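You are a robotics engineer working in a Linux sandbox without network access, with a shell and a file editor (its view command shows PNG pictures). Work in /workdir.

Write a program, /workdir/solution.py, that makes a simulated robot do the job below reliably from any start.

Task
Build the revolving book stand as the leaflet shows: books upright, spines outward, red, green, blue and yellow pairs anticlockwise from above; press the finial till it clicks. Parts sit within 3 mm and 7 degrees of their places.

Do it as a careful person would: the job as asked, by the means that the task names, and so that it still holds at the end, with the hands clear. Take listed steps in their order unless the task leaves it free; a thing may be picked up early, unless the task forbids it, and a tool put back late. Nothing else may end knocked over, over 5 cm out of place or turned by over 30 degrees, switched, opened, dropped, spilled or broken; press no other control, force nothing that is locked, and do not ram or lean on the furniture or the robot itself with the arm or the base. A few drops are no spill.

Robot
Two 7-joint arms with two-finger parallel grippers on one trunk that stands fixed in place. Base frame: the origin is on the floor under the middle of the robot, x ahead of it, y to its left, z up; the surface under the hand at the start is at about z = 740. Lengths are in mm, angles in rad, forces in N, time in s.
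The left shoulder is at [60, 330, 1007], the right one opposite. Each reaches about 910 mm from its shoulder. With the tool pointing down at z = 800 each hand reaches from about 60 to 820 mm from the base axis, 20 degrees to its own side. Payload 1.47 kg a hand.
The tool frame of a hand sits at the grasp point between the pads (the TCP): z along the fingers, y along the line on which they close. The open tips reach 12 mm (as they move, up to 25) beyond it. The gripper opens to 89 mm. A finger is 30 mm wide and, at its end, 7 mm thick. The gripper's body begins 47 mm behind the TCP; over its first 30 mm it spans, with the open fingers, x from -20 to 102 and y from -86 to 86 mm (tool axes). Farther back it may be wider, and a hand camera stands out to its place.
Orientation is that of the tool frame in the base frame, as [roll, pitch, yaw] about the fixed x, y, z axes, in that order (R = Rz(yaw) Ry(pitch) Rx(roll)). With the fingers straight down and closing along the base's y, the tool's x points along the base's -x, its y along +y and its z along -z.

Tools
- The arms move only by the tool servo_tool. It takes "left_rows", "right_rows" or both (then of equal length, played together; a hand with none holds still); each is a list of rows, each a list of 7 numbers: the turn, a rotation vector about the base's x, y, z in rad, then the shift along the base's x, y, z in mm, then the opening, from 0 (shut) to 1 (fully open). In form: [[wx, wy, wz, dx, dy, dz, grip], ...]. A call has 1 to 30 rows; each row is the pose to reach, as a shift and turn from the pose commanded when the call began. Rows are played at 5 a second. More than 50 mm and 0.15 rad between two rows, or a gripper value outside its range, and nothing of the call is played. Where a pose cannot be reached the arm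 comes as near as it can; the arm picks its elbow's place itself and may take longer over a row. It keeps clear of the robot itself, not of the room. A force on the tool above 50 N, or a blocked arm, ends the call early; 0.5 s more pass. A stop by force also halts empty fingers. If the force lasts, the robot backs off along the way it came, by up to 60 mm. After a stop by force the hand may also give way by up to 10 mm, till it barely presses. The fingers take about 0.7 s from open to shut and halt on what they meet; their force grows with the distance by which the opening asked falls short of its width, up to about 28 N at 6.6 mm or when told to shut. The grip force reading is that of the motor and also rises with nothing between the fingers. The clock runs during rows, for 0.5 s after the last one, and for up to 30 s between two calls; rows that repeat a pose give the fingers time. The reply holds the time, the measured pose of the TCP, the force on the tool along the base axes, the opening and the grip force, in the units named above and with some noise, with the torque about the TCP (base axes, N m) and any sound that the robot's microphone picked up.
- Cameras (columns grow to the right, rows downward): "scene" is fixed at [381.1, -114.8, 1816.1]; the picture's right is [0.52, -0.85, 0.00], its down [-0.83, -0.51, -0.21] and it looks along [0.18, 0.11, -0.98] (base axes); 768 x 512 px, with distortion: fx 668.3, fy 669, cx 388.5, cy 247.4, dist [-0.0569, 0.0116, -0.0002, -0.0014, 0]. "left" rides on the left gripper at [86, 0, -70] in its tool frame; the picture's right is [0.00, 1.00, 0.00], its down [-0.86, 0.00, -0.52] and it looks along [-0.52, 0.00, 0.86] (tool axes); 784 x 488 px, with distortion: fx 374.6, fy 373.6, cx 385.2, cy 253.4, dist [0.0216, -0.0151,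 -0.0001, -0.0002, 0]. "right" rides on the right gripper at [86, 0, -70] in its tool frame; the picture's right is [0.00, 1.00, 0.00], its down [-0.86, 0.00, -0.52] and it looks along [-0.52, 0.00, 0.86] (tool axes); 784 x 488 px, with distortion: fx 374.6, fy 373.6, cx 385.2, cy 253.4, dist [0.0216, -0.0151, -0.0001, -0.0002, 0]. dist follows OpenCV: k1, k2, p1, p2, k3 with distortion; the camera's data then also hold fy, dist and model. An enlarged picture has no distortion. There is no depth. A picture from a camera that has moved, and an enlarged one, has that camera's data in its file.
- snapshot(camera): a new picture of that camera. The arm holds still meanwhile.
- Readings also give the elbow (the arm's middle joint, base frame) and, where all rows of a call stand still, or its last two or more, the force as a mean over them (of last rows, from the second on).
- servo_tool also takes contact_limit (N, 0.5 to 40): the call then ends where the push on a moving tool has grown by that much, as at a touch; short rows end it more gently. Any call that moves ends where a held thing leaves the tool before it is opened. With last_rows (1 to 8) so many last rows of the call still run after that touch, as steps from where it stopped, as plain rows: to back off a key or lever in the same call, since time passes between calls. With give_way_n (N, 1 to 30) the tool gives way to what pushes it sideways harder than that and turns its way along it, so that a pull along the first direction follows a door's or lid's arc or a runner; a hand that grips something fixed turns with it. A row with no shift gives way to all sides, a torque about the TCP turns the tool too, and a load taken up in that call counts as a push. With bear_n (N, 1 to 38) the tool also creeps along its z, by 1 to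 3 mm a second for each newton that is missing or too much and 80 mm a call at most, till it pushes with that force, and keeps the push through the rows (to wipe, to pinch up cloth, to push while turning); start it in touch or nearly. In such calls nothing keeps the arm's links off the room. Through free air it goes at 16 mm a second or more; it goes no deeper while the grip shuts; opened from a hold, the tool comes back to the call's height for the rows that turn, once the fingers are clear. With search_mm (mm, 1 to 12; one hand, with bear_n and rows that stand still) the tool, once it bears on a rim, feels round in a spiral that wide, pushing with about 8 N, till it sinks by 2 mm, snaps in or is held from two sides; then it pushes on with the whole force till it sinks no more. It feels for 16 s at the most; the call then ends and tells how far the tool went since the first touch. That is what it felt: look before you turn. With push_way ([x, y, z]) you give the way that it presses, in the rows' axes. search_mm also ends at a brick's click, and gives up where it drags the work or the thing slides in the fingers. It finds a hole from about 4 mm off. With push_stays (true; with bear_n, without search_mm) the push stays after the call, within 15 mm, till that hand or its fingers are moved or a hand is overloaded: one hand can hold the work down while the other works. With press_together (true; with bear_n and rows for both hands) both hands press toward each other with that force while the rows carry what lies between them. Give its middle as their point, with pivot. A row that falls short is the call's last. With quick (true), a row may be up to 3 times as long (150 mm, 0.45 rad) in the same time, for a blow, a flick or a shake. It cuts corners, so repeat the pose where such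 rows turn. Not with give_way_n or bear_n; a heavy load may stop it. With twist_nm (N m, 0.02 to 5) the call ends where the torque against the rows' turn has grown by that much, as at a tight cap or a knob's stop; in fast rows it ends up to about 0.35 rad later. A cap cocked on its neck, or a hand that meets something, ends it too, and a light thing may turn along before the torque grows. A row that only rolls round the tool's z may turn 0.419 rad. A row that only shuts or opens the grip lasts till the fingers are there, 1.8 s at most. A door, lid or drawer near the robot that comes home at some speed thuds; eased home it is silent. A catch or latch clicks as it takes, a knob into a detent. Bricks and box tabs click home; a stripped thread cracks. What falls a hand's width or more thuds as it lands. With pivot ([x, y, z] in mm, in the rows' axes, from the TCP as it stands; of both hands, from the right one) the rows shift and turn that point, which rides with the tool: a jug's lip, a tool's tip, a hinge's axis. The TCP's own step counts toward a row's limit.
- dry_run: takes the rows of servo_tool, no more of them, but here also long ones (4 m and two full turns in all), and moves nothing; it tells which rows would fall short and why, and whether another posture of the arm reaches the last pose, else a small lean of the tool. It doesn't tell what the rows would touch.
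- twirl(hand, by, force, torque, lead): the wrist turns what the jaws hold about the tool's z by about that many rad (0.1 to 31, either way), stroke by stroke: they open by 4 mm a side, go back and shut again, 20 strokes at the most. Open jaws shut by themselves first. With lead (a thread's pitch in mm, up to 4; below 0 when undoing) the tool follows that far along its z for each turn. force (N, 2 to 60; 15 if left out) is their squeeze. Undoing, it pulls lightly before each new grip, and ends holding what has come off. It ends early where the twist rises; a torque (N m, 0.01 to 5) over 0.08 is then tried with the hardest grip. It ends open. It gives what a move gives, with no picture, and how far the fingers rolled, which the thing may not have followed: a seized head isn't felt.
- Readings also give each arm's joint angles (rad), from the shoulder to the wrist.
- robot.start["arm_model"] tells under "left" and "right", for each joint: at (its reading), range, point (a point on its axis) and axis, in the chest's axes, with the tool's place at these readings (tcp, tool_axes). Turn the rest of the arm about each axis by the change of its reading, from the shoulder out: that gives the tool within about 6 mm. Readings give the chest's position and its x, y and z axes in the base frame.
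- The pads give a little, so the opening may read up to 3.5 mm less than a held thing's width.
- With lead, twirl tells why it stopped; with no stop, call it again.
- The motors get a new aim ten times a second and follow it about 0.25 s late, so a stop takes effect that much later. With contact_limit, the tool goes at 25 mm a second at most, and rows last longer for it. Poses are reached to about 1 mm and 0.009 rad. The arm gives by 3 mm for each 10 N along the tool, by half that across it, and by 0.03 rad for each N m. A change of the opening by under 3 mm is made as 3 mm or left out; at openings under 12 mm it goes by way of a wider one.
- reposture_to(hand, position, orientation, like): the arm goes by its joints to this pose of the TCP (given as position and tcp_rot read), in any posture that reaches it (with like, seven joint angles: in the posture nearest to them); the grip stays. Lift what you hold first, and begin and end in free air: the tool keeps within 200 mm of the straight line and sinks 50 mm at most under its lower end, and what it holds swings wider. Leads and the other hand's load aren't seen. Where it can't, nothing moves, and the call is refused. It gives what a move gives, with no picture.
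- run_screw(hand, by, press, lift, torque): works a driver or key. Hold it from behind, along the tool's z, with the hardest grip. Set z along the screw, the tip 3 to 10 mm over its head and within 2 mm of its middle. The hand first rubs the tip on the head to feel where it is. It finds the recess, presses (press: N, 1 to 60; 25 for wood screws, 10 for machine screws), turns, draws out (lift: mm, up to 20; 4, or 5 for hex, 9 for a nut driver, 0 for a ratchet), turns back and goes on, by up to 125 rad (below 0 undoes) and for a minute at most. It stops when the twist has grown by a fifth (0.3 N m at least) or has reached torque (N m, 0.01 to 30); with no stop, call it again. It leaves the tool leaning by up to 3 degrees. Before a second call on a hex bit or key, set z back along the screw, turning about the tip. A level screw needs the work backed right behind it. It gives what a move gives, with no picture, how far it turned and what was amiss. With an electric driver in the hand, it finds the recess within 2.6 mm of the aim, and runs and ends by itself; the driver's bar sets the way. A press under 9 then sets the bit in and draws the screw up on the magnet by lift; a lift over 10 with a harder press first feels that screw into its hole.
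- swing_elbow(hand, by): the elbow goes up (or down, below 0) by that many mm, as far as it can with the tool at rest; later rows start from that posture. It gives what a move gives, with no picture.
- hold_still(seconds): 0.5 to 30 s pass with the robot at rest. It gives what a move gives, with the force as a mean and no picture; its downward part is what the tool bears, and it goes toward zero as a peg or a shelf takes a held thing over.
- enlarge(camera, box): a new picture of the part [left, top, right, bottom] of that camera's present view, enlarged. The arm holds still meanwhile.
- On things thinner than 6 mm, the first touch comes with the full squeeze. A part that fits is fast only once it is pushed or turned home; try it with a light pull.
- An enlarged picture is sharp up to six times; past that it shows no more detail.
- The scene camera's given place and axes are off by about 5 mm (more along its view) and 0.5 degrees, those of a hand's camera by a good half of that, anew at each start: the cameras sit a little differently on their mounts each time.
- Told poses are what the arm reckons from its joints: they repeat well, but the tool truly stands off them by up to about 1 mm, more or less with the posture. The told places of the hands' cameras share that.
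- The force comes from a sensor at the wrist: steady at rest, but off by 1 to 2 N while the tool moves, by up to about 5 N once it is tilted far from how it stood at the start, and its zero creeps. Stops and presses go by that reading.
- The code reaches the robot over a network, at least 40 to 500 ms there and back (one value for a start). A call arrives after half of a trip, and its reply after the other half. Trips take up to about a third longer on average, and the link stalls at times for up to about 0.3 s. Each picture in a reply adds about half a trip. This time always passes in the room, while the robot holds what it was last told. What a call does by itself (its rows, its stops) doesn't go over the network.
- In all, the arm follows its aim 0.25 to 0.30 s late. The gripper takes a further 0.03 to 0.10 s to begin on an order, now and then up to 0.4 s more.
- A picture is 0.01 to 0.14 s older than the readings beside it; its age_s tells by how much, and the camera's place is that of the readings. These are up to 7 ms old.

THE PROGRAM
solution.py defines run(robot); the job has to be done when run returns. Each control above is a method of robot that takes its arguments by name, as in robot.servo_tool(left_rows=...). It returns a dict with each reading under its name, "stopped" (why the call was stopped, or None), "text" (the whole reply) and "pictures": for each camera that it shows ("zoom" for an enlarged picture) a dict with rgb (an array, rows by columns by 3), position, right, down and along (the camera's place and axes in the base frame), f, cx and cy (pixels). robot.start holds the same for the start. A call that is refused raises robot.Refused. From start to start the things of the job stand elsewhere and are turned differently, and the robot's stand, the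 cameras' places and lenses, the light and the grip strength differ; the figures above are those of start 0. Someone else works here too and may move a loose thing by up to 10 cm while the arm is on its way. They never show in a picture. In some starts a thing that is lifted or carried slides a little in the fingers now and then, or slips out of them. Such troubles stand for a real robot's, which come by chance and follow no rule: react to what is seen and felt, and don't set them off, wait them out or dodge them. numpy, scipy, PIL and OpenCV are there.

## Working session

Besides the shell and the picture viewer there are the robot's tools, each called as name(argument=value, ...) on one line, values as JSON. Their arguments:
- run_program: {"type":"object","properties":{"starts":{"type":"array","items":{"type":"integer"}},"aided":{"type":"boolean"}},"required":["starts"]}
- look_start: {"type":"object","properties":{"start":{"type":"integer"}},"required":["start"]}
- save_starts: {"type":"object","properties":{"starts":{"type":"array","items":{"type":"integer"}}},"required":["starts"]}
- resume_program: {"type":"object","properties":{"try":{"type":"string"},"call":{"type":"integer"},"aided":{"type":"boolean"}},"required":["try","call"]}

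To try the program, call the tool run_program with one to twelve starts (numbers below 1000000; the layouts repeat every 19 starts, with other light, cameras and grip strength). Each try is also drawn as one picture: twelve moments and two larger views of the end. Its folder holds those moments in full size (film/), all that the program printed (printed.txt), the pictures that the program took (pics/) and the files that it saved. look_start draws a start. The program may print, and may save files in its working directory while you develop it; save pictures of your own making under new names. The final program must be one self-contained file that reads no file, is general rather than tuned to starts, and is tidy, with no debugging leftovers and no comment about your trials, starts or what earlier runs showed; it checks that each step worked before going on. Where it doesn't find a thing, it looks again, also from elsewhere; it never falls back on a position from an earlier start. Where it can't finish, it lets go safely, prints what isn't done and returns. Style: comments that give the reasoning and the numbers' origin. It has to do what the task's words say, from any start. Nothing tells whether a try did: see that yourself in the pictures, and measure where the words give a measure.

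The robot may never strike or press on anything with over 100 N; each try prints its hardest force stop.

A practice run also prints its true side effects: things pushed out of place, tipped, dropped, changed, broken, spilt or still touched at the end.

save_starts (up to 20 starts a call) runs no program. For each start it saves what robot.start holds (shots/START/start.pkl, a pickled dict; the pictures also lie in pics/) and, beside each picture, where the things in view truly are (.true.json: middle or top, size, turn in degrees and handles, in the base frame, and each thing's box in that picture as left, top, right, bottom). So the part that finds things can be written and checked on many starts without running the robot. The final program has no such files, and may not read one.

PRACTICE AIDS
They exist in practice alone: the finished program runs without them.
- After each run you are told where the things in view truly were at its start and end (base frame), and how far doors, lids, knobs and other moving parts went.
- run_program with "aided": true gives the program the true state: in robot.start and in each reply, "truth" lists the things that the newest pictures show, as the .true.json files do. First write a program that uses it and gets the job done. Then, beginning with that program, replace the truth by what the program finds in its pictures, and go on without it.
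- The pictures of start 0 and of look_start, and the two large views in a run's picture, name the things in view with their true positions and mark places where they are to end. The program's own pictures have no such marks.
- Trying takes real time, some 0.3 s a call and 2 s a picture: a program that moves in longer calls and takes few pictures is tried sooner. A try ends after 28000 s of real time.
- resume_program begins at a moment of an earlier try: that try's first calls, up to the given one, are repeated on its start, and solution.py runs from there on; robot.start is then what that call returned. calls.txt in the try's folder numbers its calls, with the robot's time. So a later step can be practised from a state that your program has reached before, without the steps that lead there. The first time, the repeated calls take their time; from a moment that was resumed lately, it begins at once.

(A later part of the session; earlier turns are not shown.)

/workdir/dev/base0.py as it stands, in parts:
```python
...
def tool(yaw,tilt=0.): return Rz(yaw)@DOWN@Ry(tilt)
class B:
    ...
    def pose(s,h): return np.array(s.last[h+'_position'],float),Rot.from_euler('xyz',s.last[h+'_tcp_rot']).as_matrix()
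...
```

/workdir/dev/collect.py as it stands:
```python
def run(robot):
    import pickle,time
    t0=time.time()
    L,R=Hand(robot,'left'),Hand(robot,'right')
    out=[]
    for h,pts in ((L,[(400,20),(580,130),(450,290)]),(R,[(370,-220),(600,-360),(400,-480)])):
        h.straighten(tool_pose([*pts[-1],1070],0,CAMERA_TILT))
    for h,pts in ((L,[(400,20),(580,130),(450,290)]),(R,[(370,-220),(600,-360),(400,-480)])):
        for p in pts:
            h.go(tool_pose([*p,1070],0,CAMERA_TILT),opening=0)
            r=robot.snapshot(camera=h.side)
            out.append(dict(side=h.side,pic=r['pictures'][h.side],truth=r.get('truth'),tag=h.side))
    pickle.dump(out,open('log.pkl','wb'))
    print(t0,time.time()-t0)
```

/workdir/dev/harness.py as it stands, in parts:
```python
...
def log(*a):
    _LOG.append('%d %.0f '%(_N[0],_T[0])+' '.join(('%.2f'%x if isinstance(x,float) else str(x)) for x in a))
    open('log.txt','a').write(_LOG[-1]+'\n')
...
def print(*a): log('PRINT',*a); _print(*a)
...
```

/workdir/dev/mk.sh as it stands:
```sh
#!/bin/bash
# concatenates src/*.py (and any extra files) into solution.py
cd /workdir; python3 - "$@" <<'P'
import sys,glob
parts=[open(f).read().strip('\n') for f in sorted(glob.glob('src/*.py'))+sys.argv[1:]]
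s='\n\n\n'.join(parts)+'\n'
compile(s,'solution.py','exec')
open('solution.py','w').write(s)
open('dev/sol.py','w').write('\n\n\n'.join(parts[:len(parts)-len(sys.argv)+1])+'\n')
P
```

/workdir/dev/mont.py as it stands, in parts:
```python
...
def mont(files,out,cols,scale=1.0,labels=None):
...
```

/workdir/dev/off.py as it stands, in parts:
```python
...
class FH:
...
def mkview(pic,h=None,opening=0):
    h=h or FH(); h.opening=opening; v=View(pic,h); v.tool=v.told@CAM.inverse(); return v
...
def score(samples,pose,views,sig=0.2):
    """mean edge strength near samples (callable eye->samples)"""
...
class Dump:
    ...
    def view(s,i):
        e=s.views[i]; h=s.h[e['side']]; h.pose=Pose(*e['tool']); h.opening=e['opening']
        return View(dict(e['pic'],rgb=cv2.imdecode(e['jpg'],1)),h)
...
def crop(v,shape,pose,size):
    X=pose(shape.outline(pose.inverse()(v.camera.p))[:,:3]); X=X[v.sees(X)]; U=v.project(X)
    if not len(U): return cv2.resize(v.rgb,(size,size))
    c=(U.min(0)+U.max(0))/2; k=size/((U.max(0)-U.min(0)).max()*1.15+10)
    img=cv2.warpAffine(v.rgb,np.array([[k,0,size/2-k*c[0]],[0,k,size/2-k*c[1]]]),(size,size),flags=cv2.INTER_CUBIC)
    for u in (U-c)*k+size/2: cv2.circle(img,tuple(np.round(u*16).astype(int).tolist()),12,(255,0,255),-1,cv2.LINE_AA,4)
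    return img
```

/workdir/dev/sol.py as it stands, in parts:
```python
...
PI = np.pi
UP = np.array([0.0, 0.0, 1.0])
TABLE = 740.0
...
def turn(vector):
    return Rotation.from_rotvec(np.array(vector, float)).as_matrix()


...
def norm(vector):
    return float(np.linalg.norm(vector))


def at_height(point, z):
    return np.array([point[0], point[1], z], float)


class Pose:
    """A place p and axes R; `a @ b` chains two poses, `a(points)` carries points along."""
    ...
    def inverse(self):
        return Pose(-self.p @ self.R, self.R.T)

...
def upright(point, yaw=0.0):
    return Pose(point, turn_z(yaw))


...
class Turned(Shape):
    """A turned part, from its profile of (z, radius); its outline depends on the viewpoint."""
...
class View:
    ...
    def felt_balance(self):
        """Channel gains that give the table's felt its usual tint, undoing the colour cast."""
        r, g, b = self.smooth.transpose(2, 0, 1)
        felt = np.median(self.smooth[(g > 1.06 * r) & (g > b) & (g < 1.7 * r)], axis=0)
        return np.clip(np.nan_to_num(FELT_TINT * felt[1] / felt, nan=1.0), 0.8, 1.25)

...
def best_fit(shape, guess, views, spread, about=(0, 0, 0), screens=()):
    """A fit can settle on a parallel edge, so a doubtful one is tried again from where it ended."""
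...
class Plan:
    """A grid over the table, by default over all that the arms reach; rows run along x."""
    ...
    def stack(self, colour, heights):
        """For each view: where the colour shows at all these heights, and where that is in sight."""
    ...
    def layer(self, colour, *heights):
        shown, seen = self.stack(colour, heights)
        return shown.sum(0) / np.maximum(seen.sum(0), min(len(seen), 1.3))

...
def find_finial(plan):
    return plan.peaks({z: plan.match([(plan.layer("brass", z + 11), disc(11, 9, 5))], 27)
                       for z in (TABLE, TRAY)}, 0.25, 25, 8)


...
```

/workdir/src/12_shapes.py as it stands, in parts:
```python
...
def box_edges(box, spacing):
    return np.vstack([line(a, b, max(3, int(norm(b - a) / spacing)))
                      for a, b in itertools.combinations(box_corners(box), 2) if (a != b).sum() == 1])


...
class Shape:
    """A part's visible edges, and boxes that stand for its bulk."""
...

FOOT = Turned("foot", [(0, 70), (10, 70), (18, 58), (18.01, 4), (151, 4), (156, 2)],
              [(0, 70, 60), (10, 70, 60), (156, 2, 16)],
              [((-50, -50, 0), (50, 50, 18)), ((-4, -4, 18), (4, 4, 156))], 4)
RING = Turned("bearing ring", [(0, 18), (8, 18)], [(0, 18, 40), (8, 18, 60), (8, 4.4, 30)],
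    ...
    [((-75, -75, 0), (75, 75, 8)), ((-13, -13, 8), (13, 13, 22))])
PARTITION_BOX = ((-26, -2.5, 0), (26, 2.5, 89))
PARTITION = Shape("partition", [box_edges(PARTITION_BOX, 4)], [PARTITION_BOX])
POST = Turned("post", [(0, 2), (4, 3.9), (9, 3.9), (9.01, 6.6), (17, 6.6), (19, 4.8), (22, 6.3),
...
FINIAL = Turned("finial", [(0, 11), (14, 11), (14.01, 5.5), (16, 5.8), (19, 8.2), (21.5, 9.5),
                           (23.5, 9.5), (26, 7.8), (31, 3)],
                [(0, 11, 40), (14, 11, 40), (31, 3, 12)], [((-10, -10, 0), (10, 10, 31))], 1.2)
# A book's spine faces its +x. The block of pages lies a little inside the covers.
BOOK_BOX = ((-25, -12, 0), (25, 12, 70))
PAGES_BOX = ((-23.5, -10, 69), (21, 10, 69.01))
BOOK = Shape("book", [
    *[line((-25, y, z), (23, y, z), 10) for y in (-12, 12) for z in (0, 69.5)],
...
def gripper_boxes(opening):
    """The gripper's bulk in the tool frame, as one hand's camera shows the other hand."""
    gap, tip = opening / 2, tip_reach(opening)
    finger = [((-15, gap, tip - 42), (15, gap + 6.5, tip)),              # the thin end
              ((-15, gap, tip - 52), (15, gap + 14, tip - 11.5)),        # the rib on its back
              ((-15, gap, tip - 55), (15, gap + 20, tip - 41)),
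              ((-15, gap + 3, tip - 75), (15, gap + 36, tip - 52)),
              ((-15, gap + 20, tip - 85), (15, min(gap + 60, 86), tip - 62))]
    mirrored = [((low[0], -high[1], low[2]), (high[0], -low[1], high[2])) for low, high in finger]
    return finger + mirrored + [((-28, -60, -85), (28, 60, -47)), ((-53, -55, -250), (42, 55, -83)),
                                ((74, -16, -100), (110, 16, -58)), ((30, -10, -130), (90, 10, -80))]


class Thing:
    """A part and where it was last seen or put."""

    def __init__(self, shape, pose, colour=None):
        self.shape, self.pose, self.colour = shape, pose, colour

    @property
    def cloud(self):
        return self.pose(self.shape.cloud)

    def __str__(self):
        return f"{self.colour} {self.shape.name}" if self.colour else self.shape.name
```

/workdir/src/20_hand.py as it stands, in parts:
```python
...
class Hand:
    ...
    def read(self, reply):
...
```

```bash
cd /workdir
python3 - <<'P'
s=open('src/12_shapes.py').read()
s=s.replace('[(0, 70), (10, 70), (18, 58), (18.01, 4)','[(0, 70), (7.5, 70), (18, 55.5), (18.01, 4)').replace('[(0, 70, 60), (10, 70, 60), (156, 2, 16)]','[(7.5, 70, 80), (156, 2, 16)]')
s=s.replace('[((-50, -50, 0), (50, 50, 18)), ((-4, -4, 18), (4, 4, 156))], 4)','[((-x, -y, 0), (x, y, 13)) for x, y in ((69, 17), (61, 37), (50, 50), (37, 61), (17, 69))]\n              + [((-4, -4, 13), (4, 4, 156))], 4)')
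s=s.replace('(15, gap + 14, tip - 11.5)),        #','(15, gap + 15, tip - 7.5)),         #')
s=s.replace('max(3, int(norm(b - a) / spacing))','max(8, int(norm(b - a) / spacing))')
s=s.replace('''PARTITION_BOX = ((-26, -2.5, 0), (26, 2.5, 89))
PARTITION = Shape("partition", [box_edges(PARTITION_BOX, 4)], [PARTITION_BOX])''','''PARTITION_BOX = ((-25.85, -2.45, 0.1), (25.85, 2.45, 88.9))
PARTITION = Shape("partition", [box_edges(PARTITION_BOX, 5)], [PARTITION_BOX])''')
s=s.replace('''BOOK_BOX = ((-25, -12, 0), (25, 12, 70))
PAGES_BOX = ((-23.5, -10, 69), (21, 10, 69.01))
''','')
a=s.index('class Thing')
s=s[:a]+'''def clearance(points, tool, opening):
    """The gap between the gripper and the nearest of these points."""
    q = tool.inverse()(points)
    return min(np.linalg.norm(np.maximum(np.maximum(low - q, q - high), 0), axis=1).min()
               for low, high in gripper_boxes(opening))


class Thing:
    """A part and where it was last seen or put."""

    def __init__(self, shape, pose, colour=None):
        self.shape, self.pose, self.colour = shape, pose, colour
        self.seat = None    # its pose on the lower deck, once it is there

    @property
    def cloud(self):
        return self.pose(self.shape.cloud)

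    @property
    def middle(self):
        return self.pose(UP * self.shape.height / 2)

    @property
    def stands(self):
        return self.pose.R[2, 2] > 0.9

    def __str__(self):
        return f"{self.colour} {self.shape.name}" if self.colour else self.shape.name
'''
open('src/12_shapes.py','w').write(s)
P
dev/mk.sh dev/collect.py; cd dev; cat > t_b.py <<'P'
from off import *
D=Dump('008'); D.h['left'].mount=Dump('007').h['left'].mount
V=[D.view(i) for i in range(2,6)]
def lying(p,yaw): return upright(p,yaw)@Pose([-15,0,11],turn([0,PI/2,0]))
c=find_finial(Plan(V))[0]; print(c.p)
R=[(best_fit(FINIAL,lying(at_height(c.p,748),y),V,[1,3,3,.3,.05,0],(0,0,15)),y) for y in np.arange(8)*PI/4]
for f,y in R: print(round(y,1),round(f.support,2),f.pose.p,f.pose.R[:,2])
f=max(R,key=lambda r:r[0].support)[0]
out=[crop(v,FINIAL,f.pose,390) for v in V]
for n in (19,23,24,28):
    L=pickle.load(open('/workdir/runs/006_start%d/log.pkl'%n,'rb')); H={'left':FH(),'right':FH()}
    V=[mkview(e['pic'],H[e['side']]) for e in L]; H['left'].balance=V[0].felt_balance(); H['right'].balance=V[4].felt_balance()
    P=Plan(V); sh,se=P.stack('felt',[TABLE]); PL=Plan(V[:3])
    print([(z,int((PL.layer('pale',z)>.7).sum())) for z in range(744,775,4)])
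    img=np.dstack([PL.layer('pale',756),sh.max(0),P.layer('white',TABLE)])[::-1,::-1][:,80:720]
    out.append(cv2.resize((img*255).astype(np.uint8),None,fx=.61,fy=.61,interpolation=cv2.INTER_AREA))
mont(out,'a.png',4)
P
python3 t_b.py
```

```text
[653.5 168.5 748. ]
0.0 0.64 [643.2  174.12 760.24] [ 0.89 -0.44 -0.12]
0.8 0.13 [641.45 152.83 760.21] [ 0.5   0.87 -0.06]
1.6 0.19 [659.43 153.09 759.34] [-0.38  0.92  0.01]
2.4 0.16 [667.74 159.94 757.66] [-0.86  0.51  0.02]
3.1 0.16 [671.76 169.29 759.96] [-0.98  0.17 -0.02]
3.9 0.18 [660.67 173.   758.56] [-0.6  -0.8   0.03]
4.7 0.15 [648.72 179.2  759.86] [ 0.05 -1.    0.01]
5.5 0.65 [643.38 174.03 760.14] [ 0.89 -0.44 -0.1 ]
[(744, 24468), (748, 25547), (752, 25870), (756, 25011), (760, 23981), (764, 22639), (768, 21206), (772, 20217)]
[(744, 35181), (748, 35591), (752, 35457), (756, 35097), (760, 34158), (764, 32937), (768, 31640), (772, 30523)]
[(744, 31814), (748, 32140), (752, 32292), (756, 32080), (760, 31079), (764, 28959), (768, 27917), (772, 26984)]
[(744, 51703), (748, 51610), (752, 50776), (756, 49833), (760, 49422), (764, 48503), (768, 47677), (772, 46783)]
```

View /workdir/dev/a.png

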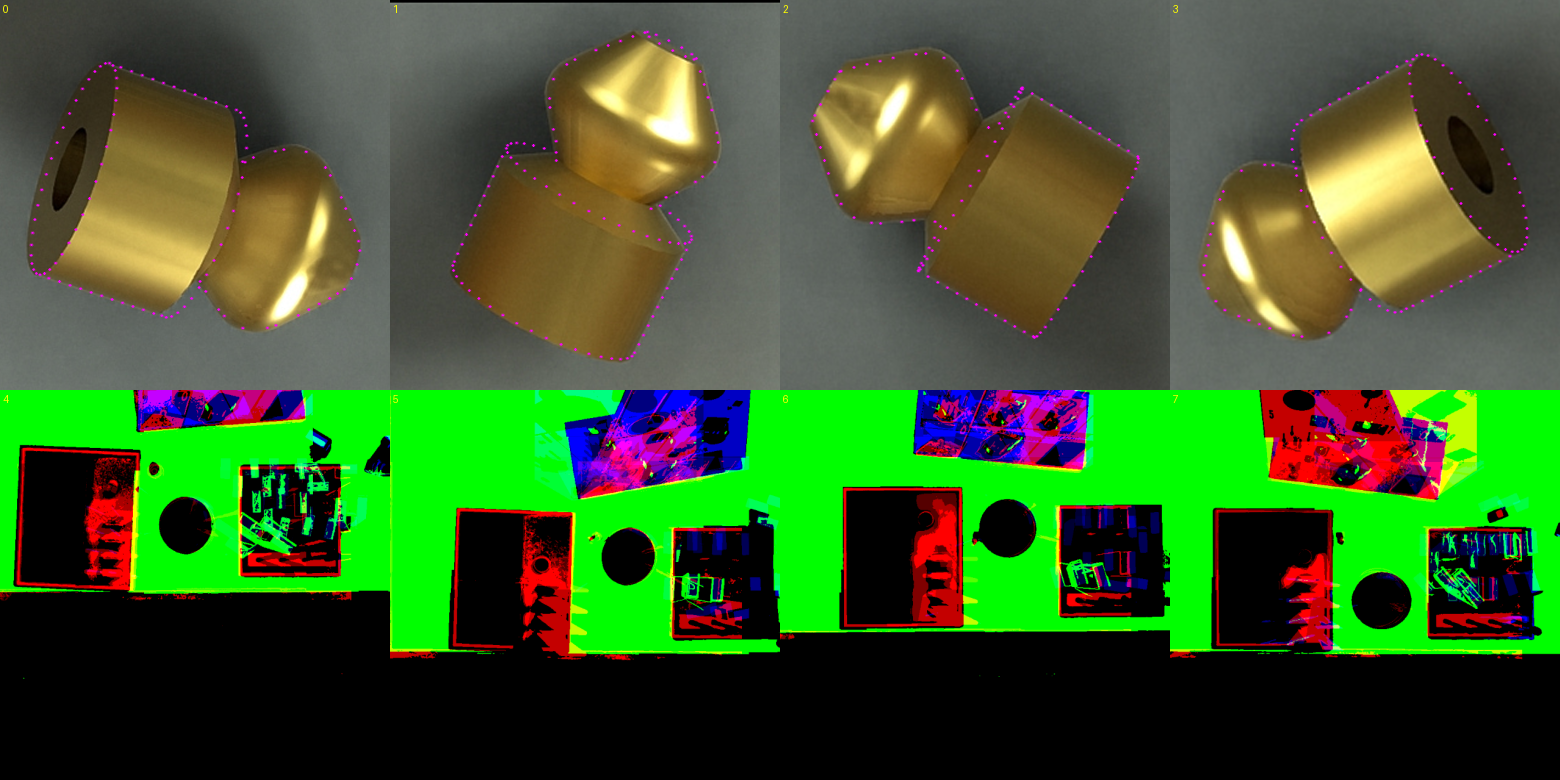

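```bash
cd /workdir/dev; cat > t_b.py <<'P'
from off import *
from scipy.optimize import minimize
D=Dump('008'); D.h['left'].mount=Dump('007').h['left'].mount
V=[D.view(i) for i in range(2,6)]
def mk(x):
    return Turned("finial",[(0,x[0]),(x[1],x[0]),(x[2],x[3]),(x[4]-1.5,x[5]-x[8]),(x[4],x[5]),(x[4]+1.5,x[5]-x[9]),(x[6],x[7])],[(0,x[0],40),(0,4.2,20),(x[1],x[0],40),(x[6],x[7],12)],[((-10,-10,0),(10,10,31))],1.2)
x=np.array([11,12,15,6,22,10,31,3,.5,.5]); P=upright([643.3,174.1,760],np.arctan2(-.44,.89))@Pose(R=turn([0,PI/2+.11,0]))
for k in range(4):
    f=best_fit(mk(x),P,V,[1,1,1,.03,.03,0]); P=f.pose
    o=minimize(lambda x:-score(mk(x).outline,P,V,.15),x,method='Nelder-Mead',options=dict(initial_simplex=x+np.vstack([0*x,np.eye(len(x))*.3]),maxfev=250)); x=o.x
    print(f.support,P.p,P.R[:,2],x,o.fun)
P
python3 t_b.py; python3 - <<'P'
import pickle
s=pickle.load(open('/workdir/shots/0/start.pkl','rb'))
m=s['arm_model']['left']; print(m if len(str(m))<1500 else str(m)[:1500])
P
```

```text
0.6178343949044586 [643.31 174.08 760.24] [ 0.89 -0.43 -0.12] [10.93 12.95 15.31  5.73 22.51  9.57 31.08  3.78 -0.11 -0.35] -0.43775475380951473
0.9035087719298246 [643.23 174.09 760.43] [ 0.89 -0.44 -0.12] [10.82 13.06 15.38  5.66 22.55  9.63 31.03  3.89 -0.01 -0.28] -0.4459490905176046
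0.9074889867841409 [643.18 174.14 760.76] [ 0.89 -0.44 -0.13] [10.8  13.21 15.46  5.61 22.58  9.58 30.96  4.02 -0.1  -0.21] -0.46931732379155355
0.9045553145336226 [643.15 174.16 760.77] [ 0.89 -0.44 -0.13] [10.81 13.24 15.7   5.65 22.65  9.6  30.98  4.02 -0.1  -0.19] -0.4707246136771436
{'at': [1.17391, -0.60737, -0.84614, 2.11324, -0.44419, 1.47079, -2.66826], 'range': [[-3.05433, 3.05433], [-2.02458, 2.05949], [-3.05433, 3.05433], [-0.05236, 3.15905], [-3.05433, 3.05433], [-1.65806, 3.10669], [-3.05433, 3.05433]], 'point': [[60.0, 330.0, 0.0], [60.0, 330.0, 0.0], [-4.6, 484.2, 240.6], [42.7, 473.0, 260.5], [367.3, 344.1, 295.9], [367.3, 344.1, 295.9], [435.0, 309.4, 198.9]], 'axis': [[0.0, 0.0, -1.0], [0.9222, 0.3866, 0.0], [0.2206, -0.5263, -0.8212], [0.3737, 0.8233, -0.4273], [-0.8855, 0.4538, 0.0998], [0.4561, 0.8899, 0.0003], [-0.0001, -0.0003, 1.0]], 'slides': [False, False, False, False, False, False, False], 'tcp': [435.0, 309.5, 49.1], 'tool_axes': [[-1.0, 0.0003, -0.0001], [0.0003, 1.0, 0.0003], [0.0001, 0.0003, -1.0]]}
```

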